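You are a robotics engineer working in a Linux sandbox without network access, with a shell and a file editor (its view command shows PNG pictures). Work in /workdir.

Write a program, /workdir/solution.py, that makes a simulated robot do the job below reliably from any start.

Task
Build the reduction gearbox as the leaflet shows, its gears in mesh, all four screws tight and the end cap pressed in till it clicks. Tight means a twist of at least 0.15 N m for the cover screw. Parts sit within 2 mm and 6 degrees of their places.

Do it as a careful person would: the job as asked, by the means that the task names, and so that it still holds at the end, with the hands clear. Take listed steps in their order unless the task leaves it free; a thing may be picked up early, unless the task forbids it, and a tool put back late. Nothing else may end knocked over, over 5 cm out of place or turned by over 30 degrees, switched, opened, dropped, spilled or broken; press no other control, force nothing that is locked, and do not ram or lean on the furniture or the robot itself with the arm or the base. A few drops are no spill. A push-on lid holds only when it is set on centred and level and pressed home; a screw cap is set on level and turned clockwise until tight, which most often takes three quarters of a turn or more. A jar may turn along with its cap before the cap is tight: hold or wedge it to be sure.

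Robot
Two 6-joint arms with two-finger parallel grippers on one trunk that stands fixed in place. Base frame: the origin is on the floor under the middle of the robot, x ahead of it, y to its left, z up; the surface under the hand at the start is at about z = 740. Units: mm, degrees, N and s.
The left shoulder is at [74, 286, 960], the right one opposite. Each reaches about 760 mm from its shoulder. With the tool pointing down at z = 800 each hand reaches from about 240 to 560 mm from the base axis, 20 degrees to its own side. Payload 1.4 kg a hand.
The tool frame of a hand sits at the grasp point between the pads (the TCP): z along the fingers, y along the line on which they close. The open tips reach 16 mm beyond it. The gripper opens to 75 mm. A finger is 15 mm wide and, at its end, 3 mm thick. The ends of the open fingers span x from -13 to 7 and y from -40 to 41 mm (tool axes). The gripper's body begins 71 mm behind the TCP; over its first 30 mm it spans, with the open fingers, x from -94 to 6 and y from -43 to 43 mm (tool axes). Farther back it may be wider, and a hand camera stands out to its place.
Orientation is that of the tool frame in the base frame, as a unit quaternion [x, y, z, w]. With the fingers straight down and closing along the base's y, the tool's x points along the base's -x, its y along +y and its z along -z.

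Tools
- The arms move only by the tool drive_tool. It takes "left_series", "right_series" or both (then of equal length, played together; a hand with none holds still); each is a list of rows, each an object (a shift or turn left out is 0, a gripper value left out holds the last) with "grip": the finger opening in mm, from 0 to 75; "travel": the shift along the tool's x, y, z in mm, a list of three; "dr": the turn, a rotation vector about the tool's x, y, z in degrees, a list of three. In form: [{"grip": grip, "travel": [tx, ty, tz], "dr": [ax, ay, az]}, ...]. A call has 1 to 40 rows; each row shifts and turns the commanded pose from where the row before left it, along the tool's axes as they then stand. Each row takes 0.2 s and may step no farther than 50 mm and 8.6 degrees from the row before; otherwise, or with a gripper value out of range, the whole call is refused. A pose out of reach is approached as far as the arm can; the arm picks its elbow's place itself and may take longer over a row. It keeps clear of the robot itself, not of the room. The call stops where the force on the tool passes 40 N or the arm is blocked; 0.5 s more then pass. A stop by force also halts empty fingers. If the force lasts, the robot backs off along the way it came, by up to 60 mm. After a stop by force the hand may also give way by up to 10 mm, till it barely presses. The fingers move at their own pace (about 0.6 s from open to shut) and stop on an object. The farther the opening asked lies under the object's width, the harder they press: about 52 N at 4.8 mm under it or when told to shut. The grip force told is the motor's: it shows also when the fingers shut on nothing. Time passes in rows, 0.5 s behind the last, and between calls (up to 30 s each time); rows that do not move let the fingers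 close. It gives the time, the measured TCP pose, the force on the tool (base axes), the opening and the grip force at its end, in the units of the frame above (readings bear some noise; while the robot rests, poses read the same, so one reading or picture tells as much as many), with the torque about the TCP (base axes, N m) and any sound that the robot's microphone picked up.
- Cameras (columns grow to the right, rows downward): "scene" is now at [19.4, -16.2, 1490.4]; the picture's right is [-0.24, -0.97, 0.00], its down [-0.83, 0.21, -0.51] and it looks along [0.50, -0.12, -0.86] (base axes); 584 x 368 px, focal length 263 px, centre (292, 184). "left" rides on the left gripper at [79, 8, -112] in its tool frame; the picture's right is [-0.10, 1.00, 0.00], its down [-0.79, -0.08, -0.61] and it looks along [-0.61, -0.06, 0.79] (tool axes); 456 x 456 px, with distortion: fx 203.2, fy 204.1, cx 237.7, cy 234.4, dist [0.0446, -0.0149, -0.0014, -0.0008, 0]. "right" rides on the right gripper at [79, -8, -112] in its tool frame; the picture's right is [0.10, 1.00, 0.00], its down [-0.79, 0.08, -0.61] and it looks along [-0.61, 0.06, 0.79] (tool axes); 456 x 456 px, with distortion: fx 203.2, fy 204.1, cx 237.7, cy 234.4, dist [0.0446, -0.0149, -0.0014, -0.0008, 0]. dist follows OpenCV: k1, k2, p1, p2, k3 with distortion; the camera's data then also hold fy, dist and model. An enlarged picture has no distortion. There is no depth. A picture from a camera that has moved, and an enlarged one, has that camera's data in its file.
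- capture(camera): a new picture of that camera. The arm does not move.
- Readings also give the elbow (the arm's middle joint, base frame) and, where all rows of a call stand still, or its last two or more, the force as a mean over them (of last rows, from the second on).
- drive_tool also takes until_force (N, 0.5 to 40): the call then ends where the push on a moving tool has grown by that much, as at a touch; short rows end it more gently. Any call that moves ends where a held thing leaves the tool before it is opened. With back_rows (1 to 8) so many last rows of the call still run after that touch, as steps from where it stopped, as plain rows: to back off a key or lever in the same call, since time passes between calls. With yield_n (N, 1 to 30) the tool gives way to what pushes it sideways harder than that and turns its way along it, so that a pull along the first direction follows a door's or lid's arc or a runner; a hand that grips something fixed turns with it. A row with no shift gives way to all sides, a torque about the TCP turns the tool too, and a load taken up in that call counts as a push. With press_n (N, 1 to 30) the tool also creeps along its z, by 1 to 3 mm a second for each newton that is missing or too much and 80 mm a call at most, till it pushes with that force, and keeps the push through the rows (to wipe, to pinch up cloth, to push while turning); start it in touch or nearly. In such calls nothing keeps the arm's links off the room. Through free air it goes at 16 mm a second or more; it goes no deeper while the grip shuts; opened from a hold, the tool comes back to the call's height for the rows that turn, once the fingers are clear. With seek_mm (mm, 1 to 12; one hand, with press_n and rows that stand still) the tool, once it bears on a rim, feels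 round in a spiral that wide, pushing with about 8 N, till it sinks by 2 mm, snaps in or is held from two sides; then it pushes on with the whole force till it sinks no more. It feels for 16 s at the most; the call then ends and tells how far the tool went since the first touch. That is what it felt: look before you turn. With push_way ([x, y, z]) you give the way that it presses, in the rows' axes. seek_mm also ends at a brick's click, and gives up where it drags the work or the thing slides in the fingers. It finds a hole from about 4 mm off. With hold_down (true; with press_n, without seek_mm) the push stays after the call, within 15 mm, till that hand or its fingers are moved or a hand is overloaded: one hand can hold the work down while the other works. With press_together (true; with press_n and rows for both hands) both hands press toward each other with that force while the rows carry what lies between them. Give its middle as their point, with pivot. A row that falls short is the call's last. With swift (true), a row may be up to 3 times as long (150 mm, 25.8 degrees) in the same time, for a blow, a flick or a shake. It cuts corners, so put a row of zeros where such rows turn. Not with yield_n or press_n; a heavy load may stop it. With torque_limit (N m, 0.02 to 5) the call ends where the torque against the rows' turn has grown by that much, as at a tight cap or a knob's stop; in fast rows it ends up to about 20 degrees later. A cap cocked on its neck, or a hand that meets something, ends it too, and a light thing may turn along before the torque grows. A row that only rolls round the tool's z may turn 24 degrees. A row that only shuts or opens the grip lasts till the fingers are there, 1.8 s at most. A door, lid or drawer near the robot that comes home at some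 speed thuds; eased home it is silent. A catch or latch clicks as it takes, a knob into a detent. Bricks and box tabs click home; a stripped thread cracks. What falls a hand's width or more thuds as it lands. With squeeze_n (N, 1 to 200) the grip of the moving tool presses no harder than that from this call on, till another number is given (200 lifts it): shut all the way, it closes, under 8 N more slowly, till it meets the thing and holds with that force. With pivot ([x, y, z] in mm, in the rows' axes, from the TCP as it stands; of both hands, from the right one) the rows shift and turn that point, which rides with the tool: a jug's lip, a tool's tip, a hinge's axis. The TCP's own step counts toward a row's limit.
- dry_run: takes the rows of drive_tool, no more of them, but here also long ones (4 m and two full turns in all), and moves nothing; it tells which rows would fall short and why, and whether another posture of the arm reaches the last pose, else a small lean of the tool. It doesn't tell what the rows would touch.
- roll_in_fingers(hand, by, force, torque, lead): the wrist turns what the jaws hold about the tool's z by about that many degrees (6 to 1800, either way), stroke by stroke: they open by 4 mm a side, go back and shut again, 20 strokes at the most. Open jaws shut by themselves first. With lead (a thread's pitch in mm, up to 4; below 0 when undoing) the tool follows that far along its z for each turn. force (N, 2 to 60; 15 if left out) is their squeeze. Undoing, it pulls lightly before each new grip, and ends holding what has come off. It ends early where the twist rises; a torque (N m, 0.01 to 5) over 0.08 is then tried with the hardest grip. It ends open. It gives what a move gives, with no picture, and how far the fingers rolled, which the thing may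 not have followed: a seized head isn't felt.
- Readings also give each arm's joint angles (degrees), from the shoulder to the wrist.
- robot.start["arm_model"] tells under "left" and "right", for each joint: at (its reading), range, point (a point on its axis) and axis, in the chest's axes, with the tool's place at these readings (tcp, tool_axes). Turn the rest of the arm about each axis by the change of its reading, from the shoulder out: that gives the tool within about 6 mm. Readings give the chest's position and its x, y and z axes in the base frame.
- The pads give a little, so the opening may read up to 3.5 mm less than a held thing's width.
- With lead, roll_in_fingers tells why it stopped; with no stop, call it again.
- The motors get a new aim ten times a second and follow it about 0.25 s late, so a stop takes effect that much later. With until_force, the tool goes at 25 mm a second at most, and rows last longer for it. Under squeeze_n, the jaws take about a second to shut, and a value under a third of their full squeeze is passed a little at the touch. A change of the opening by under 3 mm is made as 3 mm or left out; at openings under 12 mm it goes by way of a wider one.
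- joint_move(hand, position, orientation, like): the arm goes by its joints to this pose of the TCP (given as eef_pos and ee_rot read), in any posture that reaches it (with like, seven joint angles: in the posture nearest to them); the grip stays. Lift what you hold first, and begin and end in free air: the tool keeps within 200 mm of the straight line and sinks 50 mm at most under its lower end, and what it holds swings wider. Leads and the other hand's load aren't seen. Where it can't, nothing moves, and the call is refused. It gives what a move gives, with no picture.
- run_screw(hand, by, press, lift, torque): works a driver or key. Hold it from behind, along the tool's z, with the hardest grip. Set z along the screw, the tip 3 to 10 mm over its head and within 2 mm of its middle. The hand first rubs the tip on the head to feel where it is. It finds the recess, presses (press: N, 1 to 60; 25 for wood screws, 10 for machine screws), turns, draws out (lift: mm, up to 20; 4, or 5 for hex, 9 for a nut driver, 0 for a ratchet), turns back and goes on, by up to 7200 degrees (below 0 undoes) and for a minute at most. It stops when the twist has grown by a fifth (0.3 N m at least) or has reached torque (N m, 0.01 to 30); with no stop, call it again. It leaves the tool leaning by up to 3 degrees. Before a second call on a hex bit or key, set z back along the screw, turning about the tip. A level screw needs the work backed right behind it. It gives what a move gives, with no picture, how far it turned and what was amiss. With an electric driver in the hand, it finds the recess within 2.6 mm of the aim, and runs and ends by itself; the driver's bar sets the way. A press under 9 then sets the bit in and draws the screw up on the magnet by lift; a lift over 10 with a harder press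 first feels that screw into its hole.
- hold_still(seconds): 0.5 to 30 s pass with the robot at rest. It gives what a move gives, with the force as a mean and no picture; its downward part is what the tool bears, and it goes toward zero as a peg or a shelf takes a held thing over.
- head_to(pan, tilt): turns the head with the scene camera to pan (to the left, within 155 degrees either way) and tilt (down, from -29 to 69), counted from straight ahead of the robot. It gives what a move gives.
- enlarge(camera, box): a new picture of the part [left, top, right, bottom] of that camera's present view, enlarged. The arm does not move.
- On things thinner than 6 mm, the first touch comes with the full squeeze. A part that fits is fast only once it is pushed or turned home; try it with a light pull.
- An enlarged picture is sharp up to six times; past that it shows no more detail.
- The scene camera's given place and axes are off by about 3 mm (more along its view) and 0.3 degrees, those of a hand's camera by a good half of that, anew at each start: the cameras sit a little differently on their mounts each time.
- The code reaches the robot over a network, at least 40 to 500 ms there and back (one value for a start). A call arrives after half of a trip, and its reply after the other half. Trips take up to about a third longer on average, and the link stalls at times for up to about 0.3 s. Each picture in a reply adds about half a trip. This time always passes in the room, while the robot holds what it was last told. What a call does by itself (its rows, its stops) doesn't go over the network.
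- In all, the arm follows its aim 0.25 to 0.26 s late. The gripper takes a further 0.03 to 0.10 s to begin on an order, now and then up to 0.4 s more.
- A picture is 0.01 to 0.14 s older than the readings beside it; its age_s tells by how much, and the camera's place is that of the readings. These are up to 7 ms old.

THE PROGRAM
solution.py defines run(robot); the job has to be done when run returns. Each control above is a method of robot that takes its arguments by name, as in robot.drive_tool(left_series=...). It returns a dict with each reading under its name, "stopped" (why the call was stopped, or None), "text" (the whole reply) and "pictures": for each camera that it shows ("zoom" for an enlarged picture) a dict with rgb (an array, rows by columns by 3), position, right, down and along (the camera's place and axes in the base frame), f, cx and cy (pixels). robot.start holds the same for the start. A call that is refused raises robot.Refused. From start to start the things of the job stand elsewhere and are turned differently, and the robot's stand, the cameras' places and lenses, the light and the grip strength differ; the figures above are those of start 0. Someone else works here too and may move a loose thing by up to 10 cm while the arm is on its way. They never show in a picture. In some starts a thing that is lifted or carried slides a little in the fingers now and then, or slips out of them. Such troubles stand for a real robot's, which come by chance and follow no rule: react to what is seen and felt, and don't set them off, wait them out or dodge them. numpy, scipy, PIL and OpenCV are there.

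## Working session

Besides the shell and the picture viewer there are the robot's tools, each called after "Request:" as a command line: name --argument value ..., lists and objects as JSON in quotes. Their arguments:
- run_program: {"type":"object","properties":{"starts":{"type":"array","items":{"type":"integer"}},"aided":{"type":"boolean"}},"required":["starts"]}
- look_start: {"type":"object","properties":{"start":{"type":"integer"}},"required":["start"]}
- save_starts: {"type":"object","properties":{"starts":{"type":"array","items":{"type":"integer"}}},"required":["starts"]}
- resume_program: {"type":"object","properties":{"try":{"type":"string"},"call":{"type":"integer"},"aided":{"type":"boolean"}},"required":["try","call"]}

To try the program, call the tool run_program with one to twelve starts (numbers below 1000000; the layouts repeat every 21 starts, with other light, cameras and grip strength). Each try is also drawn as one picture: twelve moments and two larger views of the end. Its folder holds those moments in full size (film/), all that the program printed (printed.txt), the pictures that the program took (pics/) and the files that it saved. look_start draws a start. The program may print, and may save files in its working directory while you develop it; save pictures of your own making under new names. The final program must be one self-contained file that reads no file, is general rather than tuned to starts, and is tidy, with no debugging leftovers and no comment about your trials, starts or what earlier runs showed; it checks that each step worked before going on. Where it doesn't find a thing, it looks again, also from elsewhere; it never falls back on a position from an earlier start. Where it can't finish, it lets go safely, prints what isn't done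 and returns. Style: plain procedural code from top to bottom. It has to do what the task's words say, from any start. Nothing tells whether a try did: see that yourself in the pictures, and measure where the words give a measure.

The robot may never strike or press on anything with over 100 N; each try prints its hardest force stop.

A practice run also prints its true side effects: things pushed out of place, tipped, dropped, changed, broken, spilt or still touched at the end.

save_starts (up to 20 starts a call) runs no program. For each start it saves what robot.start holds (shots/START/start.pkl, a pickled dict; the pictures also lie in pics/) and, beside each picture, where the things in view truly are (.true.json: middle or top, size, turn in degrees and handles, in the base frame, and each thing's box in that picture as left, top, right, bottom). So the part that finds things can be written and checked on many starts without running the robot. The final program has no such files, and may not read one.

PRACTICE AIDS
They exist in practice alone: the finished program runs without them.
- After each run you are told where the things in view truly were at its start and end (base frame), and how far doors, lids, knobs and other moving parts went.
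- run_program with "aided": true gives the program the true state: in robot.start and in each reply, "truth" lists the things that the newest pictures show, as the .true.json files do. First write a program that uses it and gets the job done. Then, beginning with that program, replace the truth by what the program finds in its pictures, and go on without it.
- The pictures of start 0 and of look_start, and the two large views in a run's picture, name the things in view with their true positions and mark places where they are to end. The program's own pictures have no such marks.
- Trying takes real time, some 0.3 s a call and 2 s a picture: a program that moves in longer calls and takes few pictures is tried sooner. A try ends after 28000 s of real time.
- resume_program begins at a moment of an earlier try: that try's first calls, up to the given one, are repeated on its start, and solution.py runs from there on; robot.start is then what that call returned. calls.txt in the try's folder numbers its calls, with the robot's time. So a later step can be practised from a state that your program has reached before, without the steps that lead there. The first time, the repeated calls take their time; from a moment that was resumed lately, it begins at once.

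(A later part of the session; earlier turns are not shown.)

```bash
cd /workdir && cat src/5_motion.py
```

```text
# ---------------------------------------------------------------- keeping clear

MARGINS = {1: np.inf, 3: 3.0, 6: 1.0, 12: 0.3}   # what it costs a grasp to come so near to something


def built():
    """The kinds and poses of the parts that are in the gearbox so far."""
    return [(kind, state["housing"]["pose"] @ seat) for kind, seat in state["built"]]


def obstacles(*spared):
    """Maps of the heights of everything but some things, as they are and widened by each margin."""
    heights = state["fixtures"].copy()
    things = [(thing["kind"], thing["pose"]) for thing in state["things"] if id(thing) not in map(id, spared)] + built()
    for kind, pose in sorted(things, key=lambda item: not SHAPES[item[0]]["hollows"]):
        for block in SHAPES[kind]["blocks"]:
            points = apply(pose, block_points(block, 3))
            paint(heights, points, points[:, 2].max())
        for hollow in SHAPES[kind]["hollows"]:
            paint(heights, apply(pose, block_points(hollow, 3)), pose[2, 3] + max(hollow[5], 0), lower=True)
    return {margin: cv2.dilate(heights, round_kernel(margin)) for margin in (0, *MARGINS)}


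def clearance(heights, poses, points):
    """For each pose, by how much the points of its frame stay above a map."""
    places = apply(poses, points)
    return (places[..., 2] - look_up(heights, places)).min(-1)


def crowding(maps, poses, points):
    """For each pose, the cost of how near the points of its frame come to other things."""
    cost = np.zeros(poses.shape[:-2])
    near = cost == 0
    for margin, price in sorted(MARGINS.items(), reverse=True):
        near[near] = clearance(maps[margin], poses[near], points) < 0
        cost[near] += price
    return cost


def hand_points(hand):
    """Points on the hand and on what it holds, in the tool frame."""
    points = [both_fingers(opening(hand)), body_points(hand)]
    if state["held"][hand]:
        thing, grasp = state["held"][hand]
        points += [apply(inv(grasp), block_points(block, 8)) for block in SHAPES[thing["kind"]]["blocks"]]
    return np.vstack(points)


def route(hand, goal):
    """Tool poses up, across at the lowest level that clears everything, and down to the goal, with a halt at each corner."""
    start, points = tool(hand), hand_points(hand)
    heights = obstacles(state["held"][hand] and state["held"][hand][0])[12]
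    for level in np.arange(BENCH + 40, BENCH + 300, 15):
        ends = np.array([raised(pose, max(0, level - pose[2, 3])) for pose in (start, goal)])
        joints = np.clip(inverse(hand, ends)[0], LIMITS[:, 0] + [0, 0, 18, 0, 0, 0] + 1, LIMITS[:, 1] - 1)
        if clearance(heights, forward(hand, np.linspace(*joints, 50)), points).min() > 14:
            break
    path = forward(hand, np.linspace(*joints, 50))
    steps = inv(path[:-1]) @ path[1:]
    pace = max(max(norm(six[:3]) / 44, norm(six[3:]) / 7.8) for six in map(untwist, steps))
    path = forward(hand, np.linspace(*joints, int(49 * pace) + 2))
    return [path[0], *path, path[-1], goal]


def travel(hand, goal, grip=None):
    """Takes a hand to a pose in free air, with the other arm out of its way."""
    for other in SIDE:
        if other != hand:
            park(other)
    state["parked"].discard(hand)
    move(hand, route(hand, goal), grip=grip, step=45)


def park(hand):
    if hand not in state["parked"]:
        rest = frame([90, 570 * SIDE[hand], 1000]) @ pointing(83 * SIDE[hand], 0)
        drive(hand, route(hand, rest), step=45)
        state["parked"].add(hand)


def viewpoints(hand, target, ranges=(90, 140)):
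    """Free tool poses from which the hand camera looks steeply at a point, past the fingers."""
    azimuth = heading(target - arm_base(hand))
    poses = np.array([frame(target) @ pointing(azimuth + aside, tilt) @ frame([-ahead, 0, -far]) for far in ranges
                      for tilt, ahead in ((0, -20), (15, -10), (-20, -20), (30, 10), (45, 35))
                      for aside in (0, 25, -25, 50, -50, 80, -80)])
    return poses[(room(hand, poses) > 10) & (clearance(obstacles()[12], poses, hand_points(hand)) > 25)]


# ---------------------------------------------------------------- calibration

SIGHTINGS = 4   # of the housing, for each arm


def calibrate_camera(hand):
    """Finds where the hand camera sits on the gripper, from the outline of the open fingers."""
    points, tangents = [], []
    for side in (1, -1):
        corners = (FINGER_EDGE + Y * opening(hand) / 2) * [1, side, 1]
        for a, b in zip(corners, corners[1:]):
            shares = np.linspace(0.12, 0.88, 24) if norm(b - a) > 5 else np.linspace(0.3, 0.7, 4)
            points.append(a + np.outer(shares, b - a))
            tangents.append(np.tile(side * (b - a) / norm(b - a), (len(shares), 1)))
    model = {"points": np.vstack(points), "tangents": np.vstack(tangents), "polarity": -np.ones(len(np.vstack(points)))}
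    lens = dict(state["lens"][hand], pose=state["mount"][hand])
    view = dict(zoom(hand, lens, model["points"] * [1, 1.15, 1]), pose=lens["pose"])
    pose, quality = fit(view, model, np.eye(4), (2, 2, 2, 0.12, 0.12, 0.12), reaches=(14, 12, 8, 5, 3, 2.5))
    if quality > 0.5:
        state["mount"][hand] = inv(pose) @ lens["pose"]
    return quality > 0.5


def solve_offsets(sightings):
    """Finds the offsets of the joint readings and the housing's pose that agree best with the
    sightings. Gives how far each sighting is off then, in units of the usual scatter."""
    guess, before = state["housing"]["pose"], np.ravel([state["offsets"][hand] for hand in SIDE])

    def unpack(numbers):
        return dict(zip(SIDE, numbers[3:].reshape(2, 6))), guess @ twist(np.r_[numbers[:2], 0, 0, 0, numbers[2]])

    def errors(numbers):
        offsets, housing = unpack(numbers)
        misses = [untwist(inv(housing) @ shifted_joints(hand, read, offsets[hand]) @ seen)
                  for hand, read, seen in sightings]
        return np.r_[(np.array(misses) / [1, 1, 1.3, 0.35, 0.35, 0.25]).ravel(), numbers[:3] / [5, 5, 1], numbers[3:] / 1.7]

    solution = least_squares(errors, np.r_[0, 0, 0, before], loss="soft_l1")
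    state["offsets"], pose = unpack(solution.x)
    return pose, abs(solution.fun[:-15]).reshape(-1, 6).max(1)


def calibrate_arms():
    """Looks at the housing from several postures of each arm that can get there. Gives its pose."""
    sightings, pose = [], state["housing"]["pose"]
    state["ready"], views = set(), {hand: viewpoints(hand, apply(pose, Z * FLANGE)) for hand in SIDE}
    for hand, poses in views.items():
        if len(poses) < np.clip(max(map(len, views.values())), SIGHTINGS, 12):
            continue
        joints, order = inverse(hand, poses)[0], [0]
        while len(order) < SIGHTINGS:
            order.append(norm((joints[:, None] - joints[order]) / [1, 1, 1, 1, 1, 2], axis=2).min(1).argmax())
        for count, index in enumerate(sorted(order, key=lambda k: joints[k, 5])):
            travel(hand, poses[index], grip=75)
            if hand not in state["mounted"] and calibrate_camera(hand):
                state["mounted"].add(hand)
            view = camera_view(hand, surround(SHAPES["housing"], pose, 25 if count else 55))
            guesses = [pose @ frame(Z * rise) @ turn(Z, yaw) for rise in (0, -12, 12) for yaw in (0, -4, 4)]
            seen, _ = match(view, SHAPES["housing"], guesses, 25 if count else 55, (15, 15, 15, 4, 4, 4))
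            seen, quality = fit(view, SHAPES["housing"], seen, (15, 15, 15, 4, 4, 4))
            if quality > 0.55:
                sightings.append((hand, read_pose(hand), inv(tool(hand)) @ seen))
                pose, misses = solve_offsets(sightings)
        agreeing = sightings and sum(misses[[seen[0] == hand for seen in sightings]] < 4)
        require(agreeing and agreeing >= SIGHTINGS - 1, "the sightings of the housing disagree")
        state["ready"].add(hand)
    require(state["ready"], "the housing is out of reach")
    return pose


# ---------------------------------------------------------------- surveying

def head_tiles():
    for hand in SIDE:
        park(hand)
    whole = state["lens"]["scene"]
    return [enlarged("scene", whole, pixels(whole, [x, y, BENCH]), whole["f"] / 950) for x, y in TILES]


def loose(kind):
    """The things of a kind that aren't built in yet, the nearest to the gearbox first."""
    return sorted((thing for thing in state["things"] if thing["kind"] == kind),
                  key=lambda thing: norm((thing["pose"] - state["housing"]["pose"])[:2, 3]))


def wanted():
    """How many parts of each kind are still to be built in."""
    return {kind: count - [other for other, _ in state["built"]].count(kind) for kind, count in COUNTS.items()}


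def on_gearbox(thing):
    place = apply(inv(state["housing"]["pose"]), thing["pose"][:3, 3])
    return place[2] > 4 and abs(place[0]) < 94 and abs(place[1]) < 48


def survey(tiles):
    """Maps the bench anew from the head camera's pictures. Parts known to lie on the gearbox are kept."""
    view = stitch([dict(tile, pose=state["head error"] @ tile["pose"]) for tile in tiles])
    masks, housing = colours(view), state["housing"]
    covered = any(thing["kind"] == "cover" and on_gearbox(thing) for thing in state["things"])
    pose = None if covered else find_slab(view, gearbox_shape())
    if pose is not None:
        housing["pose"] = pose if pose[:3, 0] @ housing["pose"][:3, 0] > 0 else pose @ turn(Z, 180)
    things = [thing for thing in state["things"] if thing is not housing and on_gearbox(thing)] + [housing]
    for kind, pose in [(thing["kind"], thing["pose"]) for thing in things] + built():
        hide_thing(view, kind, pose)
    missing = {kind: count - [thing["kind"] for thing in things].count(kind) for kind, count in wanted().items()}
    pose = find_slab(view, SHAPES["cover"]) if missing["cover"] else None
    if pose is not None:
        things.append({"kind": "cover", "pose": pose})
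        hide_thing(view, "cover", pose)
    state["mat"], state["fixtures"] = hide_clutter(view, masks)
    racks = add_fixtures(view, masks, state["fixtures"])
    state["things"] = things + find_loose(view, masks, missing, racks)


def calibrate():
    """Maps the bench, calibrates the arms on the housing, and fits the head camera to them."""
    tiles = head_tiles()
    survey(tiles)
    view = camera_view("scene", surround(SHAPES["housing"], state["housing"]["pose"], 25))
    seen, quality = match(view, SHAPES["housing"], [state["housing"]["pose"]], 15, (20, 20, 20, 3, 3, 3))
    require(quality > 0.5, "the housing isn't found")
    correction = calibrate_arms() @ inv(seen)
    require(norm(apply(correction, seen[:3, 3]) - seen[:3, 3]) < 35, "the housing has been moved")
    state["head error"] = correction @ state["head error"]
    survey(tiles)


def scan(kind):
    """Searches the bench with the hand cameras for parts of a kind that the head camera doesn't see."""
    for hand in sorted(state["ready"], key=lambda hand: (hand == "left") == (kind in ("screw", "cap", "cover"))):
        for x, y in ((440, 190), (560, 330), (460, 470), (580, 60)):
            missing = wanted()[kind] - len(loose(kind))
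            spot = np.array([x, y * SIDE[hand], BENCH])
            poses = viewpoints(hand, spot, ranges=(190, 150))
            if missing <= 0 or not len(poses):
                continue
            travel(hand, poses[0], grip=75)
            view = stitch([camera_view(hand, spot + 150 * np.array([X, -X, Y, -Y]))])
            masks = colours(view)
            view["free"] *= state["mat"]
            for other in [(thing["kind"], thing["pose"]) for thing in state["things"]] + built():
                hide_thing(view, *other)
            racks = add_fixtures(view, masks, state["fixtures"].copy())
            state["things"] += find_loose(view, masks, dict(dict.fromkeys(COUNTS, 0), **{kind: missing}), racks)
    if not loose(kind):
        state["ruled out"] = []


def wake(robot):
    """Takes note of the cameras, and turns the head to the bench."""
    state.update(robot=robot, read=dict(robot.start), heard="", things=[], built=[], shunned=[], parked=set(),
                 mounted=set(), ready=set(), housing={"kind": "housing", "pose": standing(500, 0, 90)},
                 held=dict.fromkeys(SIDE), offsets=dict.fromkeys(SIDE, np.zeros(6)),
                 fixtures=np.full(MAP_SIZE, BENCH + 120, "f4"))
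    state["head error"], state["ruled out"] = np.eye(4), []
    state["lens"] = {hand: as_view(robot.start["pictures"][hand]) for hand in SIDE}
    state["mount"] = {hand: inv(read_pose(hand)) @ state["lens"][hand]["pose"] for hand in SIDE}
    call("head_to", pan=0, tilt=58)
    state["lens"]["scene"] = as_view(call("capture", camera="scene")["pictures"]["scene"])
```

```bash
cd /workdir && cat src/6_grasps.py
```

```text
# ---------------------------------------------------------------- choosing grasps

def hold(width, low, tilt, cost=0.0, at=np.eye(4), depth=2.0):
    """A way to hold a thing: in the frame at, the fingers lean by tilt and reach down to the height low."""
    axes, pad = pointing(0, tilt), np.array([3 * np.clip(tilt / 20, -1, 1), 0, 16 - depth])
    below = min(apply(axes, [[6, 0, 16], [-6, 0, 16]] - pad)[:, 2])
    return {"pose": at @ frame(Z * (low - below)) @ axes @ frame(-pad), "width": width, "cost": cost}


def lying_holds(width, height, leaning, low, depth):
    """Ways to hold a thing that leans, round a point of its axis."""
    return [hold(width, low, tilt, 0, frame(Z * height) @ turn(Y, -leaning) @ turn(Z, way), depth)
            for tilt in (-33, -27, -15, 0, 15, 28, 36, 43) for way in (0, 180)]


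def askew_holds():
    """Ways to take a lying screw at any angle to its axis, round its middle or its head."""
    ways = []
    for skew in np.arange(0.0, 360, 18):
        across, along = abs(np.cos(np.radians(skew))), abs(np.sin(np.radians(skew)))
        for height, width in [(12, min(13 * across + 24 * along, 25))] + [(20, 15)] * int(along < 0.7):
            at = frame(Z * height) @ turn(Y, -78) @ turn(Z, skew)
            ways += [hold(width, -0.5 - 0.21 * height, tilt, across * along, at, 3) for tilt in (-15, 0, 15, 28, 36, 43, 48)]
    return ways


def wall_holds(width, low, depth, places):
    """Ways to pinch a wall of the housing or the cover; a place is (x, y, the wall's heading, cost)."""
    return [hold(width, low, tilt, cost, turn(Z, half) @ frame([x, y, 0]) @ turn(Z, angle + way), depth)
            for x, y, angle, cost in places for half in (0, 180) for way in (0, 180) for tilt in TILTS[:-1]]


TILTS = (0, 10, 20, 28, 35, 42, -12)
HOLDS = {
    "cover": [hold(42, 9, tilt, depth=4) for tilt in TILTS],
    "bearing": [hold(28, 2.5, tilt) for tilt in TILTS + (46, 49)],
    "cap": [hold(34, 4.5, tilt) for tilt in TILTS + (49,)],
    "cluster": [hold(17.1, 38.5, tilt, depth=3) for tilt in TILTS + (50, 58)],
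    "output": [hold(11.6, 56, tilt, depth=9) for tilt in TILTS + (50, 57, 64, 70)] + lying_holds(11.6, 58, 90, -9, 6),
    "screw": [hold(13, 16.5, tilt) for tilt in TILTS] + lying_holds(13, 20, 78, -4.7, 3),
}
HOLDS["pinion"] = HOLDS["output"]
SLIDING_HOLDS = {
    "housing": wall_holds(11, 22, 12, [(0, 42.5, 0, 0), (35, 42.5, 0, 1), (-35, 42.5, 0, 1)])
    + wall_holds(14, 22, 12, [(87, 0, 90, 1.5)]),
    "cover": wall_holds(42, 9, 4, [(0, 0, 0, 0), (35, 0, 0, 0.3)])
    + wall_holds(8.5, 9, 4, [(45 + 17.5 * np.sin(angle), 17.5 * np.cos(angle), -np.degrees(angle), 1)
                             for angle in np.radians(np.arange(0, 181, 20))]),
}
PRESSING_HOLDS = {"bearing": [hold(19, 8, tilt) for tilt in TILTS], "cap": [hold(0, 12, tilt) for tilt in TILTS]}
REGRASP = 2.0   # what it costs to set a thing down and take it up again


def effort(hand, poses, width, gap, maps):
    """What it costs to have the hand at tool poses with each finger a gap away from the thing."""
    tilt = 180 - lean(poses)
    cost = np.where((tilt < 72) & (abs(poses[..., 2, 1]) < 0.38) & (hand in state["ready"]), (tilt / 45) ** 2, np.inf)
    for failed in state["shunned"]:
        cost += (norm((poses - failed)[..., :2, 3], axis=-1) < 30) * (norm((poses - failed)[..., :3, :3], axis=(-2, -1)) < 0.5)
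    near = poses[np.isfinite(cost)]
    reach = np.minimum(room(hand, near), room(hand, raised(near, 50)) + 4)
    cost[np.isfinite(cost)] += np.where(reach > 6, np.clip(1 - reach / 40, 0, 1) + (inverse(hand, near)[0][:, 5] / 130) ** 2, np.inf)
    near = poses[np.isfinite(cost)]
    fingers = np.vstack([both_fingers(width + 2 * gap), both_fingers(width + 4)])
    hitting = clearance(maps[12], near, body_points(hand)) < 4
    cost[np.isfinite(cost)] += np.where(hitting, np.inf, crowding(maps, near, fingers))
    return cost


def grasp_costs(kind, poses, gap, maps, ways=HOLDS):
    """For each pose of a thing, and each hand's ways to hold it: the least cost, and the grasp for that."""
    spins = turn(Z, np.arange(0, 360, 180 if SHAPES[kind]["hollows"] else 15))
    costs, grasps = [], []
    for hand in SIDE:
        for way in ways[kind]:
            choice = spins @ way["pose"]
            cost = effort(hand, np.array(poses)[:, None] @ choice, way["width"], gap, maps)
            costs.append(cost.min(1) + way["cost"] / 2)
            grasps.append(choice[cost.argmin(1)])
    return np.transpose(costs), np.swapaxes(grasps, 0, 1)


def ground(maps):
    """For each spot of the map: its place, the free space round it (below zero within things) and how far it is from an arm."""
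    free = (state["mat"] & (maps[1] <= BENCH)).astype("u1")
    places = MAP_CORNER - np.indices(MAP_SIZE).transpose(1, 2, 0)
    space = cv2.distanceTransform(free, cv2.DIST_L2, 5) - cv2.distanceTransform(1 - free, cv2.DIST_L2, 5)
    return places, space, np.min([norm(places - arm_base(hand)[:2], axis=2) for hand in state["ready"]], 0)


def stage_poses(thing, maps):
    """Poses on free spots of the mat in which a thing can be set down: upright, or as it has lain."""
    kind, leaning = thing["kind"], lean(thing["pose"])
    places, space, far = ground(maps)
    merit = np.where((space > 32) & (far > 270) & (far < 560), np.minimum(space, 75) - abs(far - 380) / 5, -np.inf)
    if kind == "cover":
        turns = [(0, azimuth) for azimuth in np.arange(0.0, 180, 15)]
    else:
        turns = [(leaning, azimuth) for azimuth in np.arange(0.0, 360, 30) if leaning > 45]
        turns += [(0, 0)] * (kind != "screw" or not turns)
    poses = []
    while np.isfinite(merit.max()) and len(poses) < 12 * len(turns):
        spot = places[np.unravel_index(merit.argmax(), MAP_SIZE)]
        merit[norm(places - spot, axis=2) < 70] = -np.inf
        for pose in (resting(kind, spot, *angles) for angles in turns):
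            points = apply(pose, SHAPES[kind]["points"])
            if look_up(state["mat"], points).all() and look_up(maps[12], points).max() <= BENCH:
                poses.append(pose)
    return poses


def plan_carry(thing, targets, maps):
    """The first carry on the cheapest way to bring a thing to one of some targets, with up to two stops on the bench."""
    kind = thing["kind"]
    (wide,), (wide_grasps,) = grasp_costs(kind, [thing["pose"]], 6, maps)
    (tight,), (tight_grasps,) = grasp_costs(kind, [thing["pose"]], 3, maps)
    taking = np.minimum(wide, tight + 1.5)
    goals, onward = targets, [0.0] * len(targets)
    putting, releases = grasp_costs(kind, goals, 2.5, maps)
    putting[(np.array(goals)[:, None] @ releases)[..., 2, 0] < -0.7] = np.inf   # the camera would be too low to see the seat
    stages = stage_poses(thing, maps) if (taking + putting).min() > taking.min() + putting.min() + REGRASP else []
    if stages:
        costs, grasps = grasp_costs(kind, stages, 6, maps)
        last = REGRASP + (costs + putting.min(0)).min(1)
        onward += list(np.minimum(last, REGRASP + ((costs[:, None] + costs).min(2) + last).min(1)))
        goals, putting, releases = goals + stages, np.vstack([putting, costs]), np.vstack([releases, grasps])
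    total = taking + putting + np.array(onward)[:, None]
    goal, k = np.unravel_index(total.argmin(), total.shape)
    grasp, gap = (wide_grasps[k], 6) if wide[k] <= taking[k] else (tight_grasps[k], 3)
    return {"cost": total.min(), "thing": thing, "hand": list(SIDE)[k // len(HOLDS[kind])], "grasp": grasp, "gap": gap,
            "width": HOLDS[kind][k % len(HOLDS[kind])]["width"], "final": goal < len(targets),
            "target": goals[goal] @ releases[goal, k] @ inv(grasp)}


def plan_snatch(thing, maps):
    """A carry to open ground for a lying screw that the fingers can take only askew, so that it may turn in them."""
    pose = thing["pose"] = resting("screw", middle_of("screw", thing["pose"]), 78, heading(thing["pose"][:3, 2]))
    stages, plans = np.reshape(stage_poses(thing, maps), (-1, 4, 4)), [{"cost": np.inf}]
    for hand in SIDE:
        for way in askew_holds():
            taking = effort(hand, pose @ way["pose"][None], way["width"], 4, maps)[0] + way["cost"] + 2 * REGRASP
            if np.isfinite(taking) and len(stages):
                total = taking + effort(hand, stages @ way["pose"], way["width"], 6, maps) + np.arange(len(stages)) / 50
                plans.append({"cost": total.min(), "thing": thing, "hand": hand, "grasp": way["pose"], "gap": 4, "askew": True,
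                              "width": way["width"], "final": False, "target": stages[total.argmin()]})
    return min(plans, key=lambda plan: plan["cost"])


def rake_spot(kind, pose):
    """The top of a flat thing where a fingertip gets hold of it: a screw's head, else the middle."""
    return np.r_[apply(pose, 20 * Z * (kind == "screw"))[:2], top_of(kind, pose)]


def plan_rake(thing, maps):
    """A stroke of the closed fingertips that draws a flat thing to open ground or toward an arm.
    The hand reaches farthest when it is rolled on its side."""
    kind, plans = thing["kind"], [{"cost": np.inf}]
    _, space, far = ground(maps)
    strokes = np.vstack([length * turn(Z, np.arange(0, 360, 15))[:, :3, 0] for length in range(20, 61, 5)])
    lanes = middle_of(kind, thing["pose"]) + strokes[:, None] * np.linspace(0, 1, 12)[:, None]
    widths = look_up(space, lanes)
    merit = np.minimum(widths, 30) - 1.5 * np.maximum(look_up(far, lanes), 600)
    gain = (merit[:, -1] - merit[:, 0]) * (widths.min(1) >= min(widths[0, 0] - 1, 19)) - norm(strokes, axis=1) / 20
    stroke, spot = strokes[gain.argmax()], rake_spot(kind, thing["pose"])
    for hand in state["ready"] if gain.max() > 5 else ():
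        tilts, rolls, asides = np.reshape(np.meshgrid((-20, 15, 30, 42, 50, 55), (0, 70, -70, 100, -100), range(-60, 61, 20)), (3, -1))
        axes = pointing(heading(spot - arm_base(hand)) + asides, tilts) @ turn(Z, rolls)
        corners = apply(axes, [(x, y, 16) for x in (-6, 6) for y in (-1, 1)])
        touches = frame(-corners[np.arange(len(axes)), corners[..., 2].argmin(1)] - 2 * stroke / norm(stroke)) @ axes
        poses = frame(spot + np.array([25 * Z, 2 * Z, 2 * Z + stroke / 2, 2 * Z + stroke]))[:, None] @ touches
        cost = 8 + (tilts / 45) ** 2 + abs(rolls) / 100 + abs(asides) / 200 + crowding(maps, poses, both_fingers(0)).max(0) / 4
        cost[(room(hand, poses).min(0) < 3) | (clearance(maps[6], poses, body_points(hand)).min(0) < 3)] = np.inf
        plans.append({"cost": cost.min(), "thing": thing, "hand": hand, "touch": touches[cost.argmin()], "stroke": stroke})
    return min(plans, key=lambda plan: plan["cost"])


def plan_slide(thing, unfitness, parts):
    """The cheapest straight slide of the housing or the cover to a place that is fit for the work. Movable
    parts are in its way if it would meet them, or if the housing would end between them and the arms."""
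    kind, slab = thing["kind"], SHAPES[thing["kind"]]["blocks"][0][:5]
    maps, rim = obstacles(thing, *parts), outline(*slab, 1, 8)[0]
    steps = np.mgrid[-280:41:20, -240:241:20, -75:76:15].reshape(3, -1).T[:, None] * np.linspace(0, 1, 11)[:, None]
    paths = frame(steps * [1, 1, 0]) @ thing["pose"] @ turn(Z, steps[..., 2])
    cost = 2 * norm(steps[:, -1] / [100, 100, 60], axis=1) + crowding(maps, paths[:, 1:], rim).max(1)
    for margin, price in ((8, np.inf), (20, 1), (35, 1)):
        cost[~look_up(cv2.erode(state["mat"].astype("u1"), round_kernel(margin)), apply(paths[:, -1], rim)).all(1)] += price
    cost[np.isfinite(cost)] += unfitness(paths[np.isfinite(cost), -1], maps)
    in_way = np.zeros((len(paths), len(parts)), bool)
    for k, part in enumerate(parts):
        spot, size = middle_of(part["kind"], part["pose"]), max(block[2] for block in SHAPES[part["kind"]]["blocks"])
        in_way[:, k] = (block_distance(apply(inv(paths), [spot]), slab + (-99, 99)) < size + 14).any((1, 2))
        back = min(((arm_base(hand) - spot) * [1, 1, 0] for hand in SIDE), key=norm)
        if kind == "housing" and norm(back) > 500:
            lane = spot + np.outer([40, 80, 120], back / norm(back))
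            in_way[:, k] |= (block_distance(apply(inv(paths[:, -1]), lane), slab + (-99, 99)) < 15).any(1)
    cost += REGRASP * in_way.sum(1)
    cheapest, plans = np.argsort(cost)[:150], [{"cost": np.inf}]
    for hand in SIDE:
        ways = SLIDING_HOLDS[kind]
        starting = np.array([effort(hand, thing["pose"] @ way["pose"][None], way["width"], 6, maps)[0] + way["cost"] for way in ways])
        for way in (ways[k] for k in np.argsort(starting)[:25] if np.isfinite(starting[k])):
            total = cost[cheapest] + way["cost"] + 2 * effort(hand, paths[cheapest, ::2] @ way["pose"], way["width"], 6, maps).max(1)
            k = cheapest[total.argmin()]
            plans.append({"cost": total.min(), "thing": thing, "hand": hand, "grasp": way["pose"], "gap": 6,
                          "width": way["width"], "path": paths[k], "in way": [parts[n] for n in np.flatnonzero(in_way[k])]})
    return min(plans, key=lambda plan: plan["cost"])


# ---------------------------------------------------------------- looking with the hand camera

def holding(hand):
    """The kind of the thing in a hand, and its pose."""
    thing, grasp = state["held"][hand]
    return thing["kind"], tool(hand) @ inv(grasp)


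def look(camera, model, poses, span, spread, before=(), least=0.45, **scene):
    """Where a camera finds a thing that is expected at one of some poses behind others, or None."""
    view = dict(camera_view(camera, surround(model, poses[0], np.max(span) + 6)), **scene)
    for other in before:
        hide_thing(view, *other)
    pose, quality = recognise(view, model, poses, span, spread)
    return pose if quality > least else None


def look_in_hand(hand):
    """Measures how the thing sits in the fingers; it may have slid or swung between the pads.
    A screw that is seen along its axis shows only where its head is."""
    require(opening(hand) > 6, "the part has slipped out of the fingers")
    thing, grasp = state["held"][hand]
    model, pad, eye = SHAPES[thing["kind"]], frame(12 * Z), (grasp @ state["mount"][hand])[:3, 3]
    spread = (2, 2, 2, 3, 3, 1.5 if model["hollows"] else 0.01)
    near = [(x, 0, 0, 0, 0, 0) for x in (0, -3, 3)]
    far = [(x, 0, z, 0, swing, 0) for x in (0, -4, 4) for z in (0, -4, 4, 8) for swing in (0, -5, 5, -10, 10, -17, 17)]
    if thing["kind"] == "screw" and norm(eye[:2]) < 0.4 * eye[2]:
        spread, far = (2, 2, 0.1, 0.1, 0.1, 0.01), [(x, 0, 0, 0, 0, 0) for x in (-1.5, 1.5, 5)]
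    for slips in (near, far):
        guesses = [tool(hand) @ pad @ twist(slip) @ inv(grasp @ pad) for slip in slips]
        seen = look(hand, model, guesses, (1, 2.5), spread, least=0.5)
        if seen is not None:
            state["held"][hand] = thing, inv(seen) @ tool(hand)
            return
    raise Trouble("the part doesn't sit in the fingers as it should")


def look_at_gearbox(hand, span, *before):
    """The housing's pose as a hand camera sees it now, past some things and what the hand holds."""
    before += (holding(hand),) if state["held"][hand] else ()
    ahead = (tool(hand) @ state["mount"][hand])[:3, 2] * [1, 1, 0]
    guesses = [frame(share * span * ahead) @ state["housing"]["pose"] for share in (0, -0.4, 0.4)]
    seen = look(hand, gearbox_shape(), guesses, span, (6, 6, 5, 0.7, 0.7, 2), before, least=0.5)
    require(seen is not None, "the gearbox isn't seen where it was")
    state["housing"]["pose"] = standing(*apply(seen, Z * FLANGE)[:2], heading(seen[:3, 0]))
    return seen


# ---------------------------------------------------------------- moving things on the bench

def top_of(kind, pose):
    return max(apply(pose, block_points(block, 3))[:, 2].max() for block in SHAPES[kind]["blocks"])


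def forget(thing):
    state["things"] = [other for other in state["things"] if other is not thing]


def locate(hand, thing, pose, span, doubt):
    """Where the hand camera finds a resting thing within span mm of a pose. One that leans may also point
    up to doubt degrees another way, and where that is any way, a shaft may also lean otherwise."""
    kind, middle = thing["kind"], middle_of(thing["kind"], pose)
    turns = sorted(range(-doubt, doubt + 1, 8), key=abs) if lean(pose) > 12 else [0]
    guesses = [frame(middle) @ turn(Z, angle) @ frame(-middle) @ pose for angle in turns]
    if kind in SHAFTS and len(turns) > 20:
        guesses += resting_poses(kind, middle)
    least = 0.38 if kind in SHAFTS and lean(pose) > 12 else 0.45
    seen = look(hand, SHAPES[kind], guesses, span, rest_spread(kind, pose, height=4), least=least, heights=obstacles(thing)[0])
    if seen is None and kind != "housing":
        state["ruled out"].append((kind, thing["pose"]))
        forget(thing)
    require(seen is not None, f"the {kind} isn't where it was")
    return seen


def note(thing, seen):
    """Enters a thing in the map as a hand camera has seen it; small shifts are put down to the arm."""
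    shift = middle_of(thing["kind"], thing["pose"]) - middle_of(thing["kind"], seen)
    thing["pose"] = frame(shift if norm(shift[:2]) < 7 else shift * Z) @ seen


def pick(plan):
    """Finds a thing with the hand camera and grasps it. Tells whether it did: a thing that is found
    to point another way than planned for is only noted."""
    hand, thing, grasp = plan["hand"], plan["thing"], plan["grasp"]
    kind, pose = thing["kind"], thing["pose"]
    above = top_of(kind, pose) - apply(pose @ grasp, both_fingers(0))[:, 2].min()
    travel(hand, raised(pose @ grasp, above + 35), grip=plan["width"] + 2 * plan["gap"])
    for span, doubt in ((24, 176), (6, 8), (4, 0), (4, 0)):
        pose = locate(hand, thing, pose, span, doubt)
        if lean(inv(thing["pose"]) @ pose) > 12:
            note(thing, pose)
            return False
        goal = raised(pose @ grasp, above + 6)
        if span < 24 and norm((goal - tool(hand))[:2, 3]) < 1.2:
            break
        move(hand, [goal])
    move(hand, [pose @ grasp], step=10)
    set_grip(hand, 0)
    centring = frame(Y * (inv(tool(hand)) @ pose @ grasp)[1, 3])
    state["held"][hand] = thing, inv(pose) @ tool(hand) @ centring
    if opening(hand) < 5 or abs(opening(hand) - plan["width"] + 1) > 3 and "askew" not in plan:
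        let_go(hand, plan["gap"], above + 20)
        raise Trouble(f"the fingers have missed the {kind}")
    return True


def let_go(hand, gap, rise):
    """Opens the fingers by a gap on each side and lifts the hand away."""
    state["held"][hand][0]["pose"], state["held"][hand] = holding(hand)[1], None
    set_grip(hand, opening(hand) + 1.2 + 2 * gap)
    move(hand, [raised(tool(hand), rise)], step=15)


def set_down(hand, target, square=True):
    """Sets the held thing down on the bench; if it was grasped square, after a look at how it sits."""
    travel(hand, raised(target @ state["held"][hand][1], 14))
    if square:
        with suppress(Trouble):
            look_in_hand(hand)
    thing, grasp = state["held"][hand]
    move(hand, [raised(target @ grasp, 5)], step=8)
    move(hand, [raised(target @ grasp, -1.5)], step=3)
    let_go(hand, 5, top_of(thing["kind"], target) - BENCH + 10)
    thing["pose"] = target


def put_away(hand):
    """Sets the held thing down on the nearest free spot that suits the way it is held."""
    thing, grasp = state["held"][hand]
    maps = obstacles(thing)
    spins = turn(Z, np.arange(0, 360, 360 if SHAPES[thing["kind"]]["hollows"] else 15))
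    poses = (np.array(stage_poses(thing, maps)).reshape(-1, 1, 4, 4) @ spins).reshape(-1, 4, 4)
    cost = effort(hand, poses @ grasp, opening(hand), 6, maps) + norm((poses - tool(hand))[:, :2, 3], axis=1) / 200
    set_down(hand, poses[cost.argmin()] if np.isfinite(cost).any() else thing["pose"])


def rake(plan):
    """Sets the closed fingertips on a flat thing with a light push and draws it along."""
    hand, thing, stroke = plan["hand"], plan["thing"], frame(plan["stroke"])
    kind, pose = thing["kind"], thing["pose"]
    travel(hand, raised(frame(rake_spot(kind, pose)) @ plan["touch"], 25), grip=0)
    for span, doubt, height in ((24, 176, 10), (6, 8, 6), (4, 8, 3)):
        pose = locate(hand, thing, pose, span, doubt)
        touch = frame(rake_spot(kind, pose)) @ plan["touch"]
        move(hand, [raised(touch, height)], step=10)
    commands = [straining(hand, raised(aim, -2), np.r_[-2 * Z, 0, 0, 0]) for aim in (touch, stroke @ touch)]
    move(hand, [*commands, raised(stroke @ touch, 30)], step=4, start=raised(touch, height))
    note(thing, locate(hand, thing, frame(plan["stroke"] / 2) @ pose, 40, 176))


def plan_fetch(things, targets):
    """The best first move to bring one of some things to one of the targets."""
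    plans = []
    for thing in things:
        plans.append(plan_carry(thing, targets, obstacles(thing)))
        if plans[-1]["cost"] < 3:
            break
    for thing in things if min(plan["cost"] for plan in plans) > 7 else ():
        if thing["kind"] == "screw" and lean(thing["pose"]) > 45:
            plans.append(plan_snatch(thing, obstacles(thing)))
        if top_of(thing["kind"], thing["pose"]) < BENCH + 17:
            plans.append(plan_rake(thing, obstacles(thing)))
    return min(plans, key=lambda plan: plan["cost"])


def fetch(things, targets):
    """Takes up one of some things so that the hand can bring it to one of the targets. Where no one
    grasp will do, it moves the thing to a better spot first and takes it up anew. Gives the last plan."""
    for _ in range(8):
        plan = plan_fetch(things, targets)
        require(np.isfinite(plan["cost"]), f"the {things[0]['kind']} can't be grasped where it lies")
        if "stroke" in plan:
            rake(plan)
        elif pick(plan):
            if plan["final"]:
                return plan
            set_down(plan["hand"], plan["target"], "askew" not in plan)
        things = [plan["thing"]]
    raise Trouble(f"the {things[0]['kind']} can't be brought to its place")


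def slide(plan):
    """Pinches the housing or the cover and drags it along a path, with a level force that grows as needed."""
    hand, thing = plan["hand"], plan["thing"]
    pick(plan)
    command = aim = tool(hand)
    goal = plan["path"][-1] @ inv(thing["pose"]) @ command
    load, level = np.zeros(6), [0, 1, 5]
    for _ in range(40):
        here = tool(hand)
        left, lag = (np.r_[(pose - here)[:2, 3], untwist(pose @ inv(here))[5]] for pose in (goal, aim))
        if norm(left / [6, 6, 3]) < 1 or norm(load[:2]) > 32 or abs(load[5]) > 2.6:
            break
        give = jacobian(hand, here)[:, level]
        load[level] += np.linalg.solve(give.T / np.degrees(STIFFNESS) @ give, lag * [0.001, 0.001, np.radians(1)])
        left *= max(0, 1 - 1 / norm(left / [18, 18, 7]))
        aim = frame([-left[0], -left[1], 0]) @ frame(goal[:3, 3], (turn(Z, -left[2]) @ goal)[:3, :3])
        command, start = straining(hand, aim, load), command
        if drive(hand, [command], step=12, rest=1, start=start)["stopped"]:
            command = tool(hand)
            break
    drive(hand, [tool(hand)], step=12, rest=2, start=command)
    let_go(hand, 6, 45)
    thing["pose"] = standing(*thing["pose"][:2, 3], heading(thing["pose"][:3, 0]))


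def relocate(thing, unfitness):
    """Slides the housing or the cover to a better place if that pays, after clearing its way. Tells whether it did."""
    movable = [other for other in state["things"] if not SHAPES[other["kind"]]["hollows"]]
    for _ in range(12):
        present = unfitness(thing["pose"][None], obstacles(thing))[0]
        plan = plan_slide(thing, unfitness, movable) if present > 4 else {"cost": np.inf}
        if plan["cost"] + 1 >= present:
            break
        if not plan["in way"]:
            slide(plan)
            return True
        part = max(plan["in way"], key=lambda part: top_of(part["kind"], part["pose"]))
        maps = obstacles(part)
        for heights in maps.values():
            paint(heights, apply(plan["path"], outline(0, 0, 115, 70, 30, 0, 20)[0]).reshape(-1, 3), BENCH + 60)
        targets = stage_poses(part, maps)
        if targets and np.isfinite(plan_fetch([part], targets)["cost"]):
            carry = fetch([part], targets)
            set_down(carry["hand"], carry["target"])
        else:
            movable = [other for other in movable if other is not part]
    return False
```

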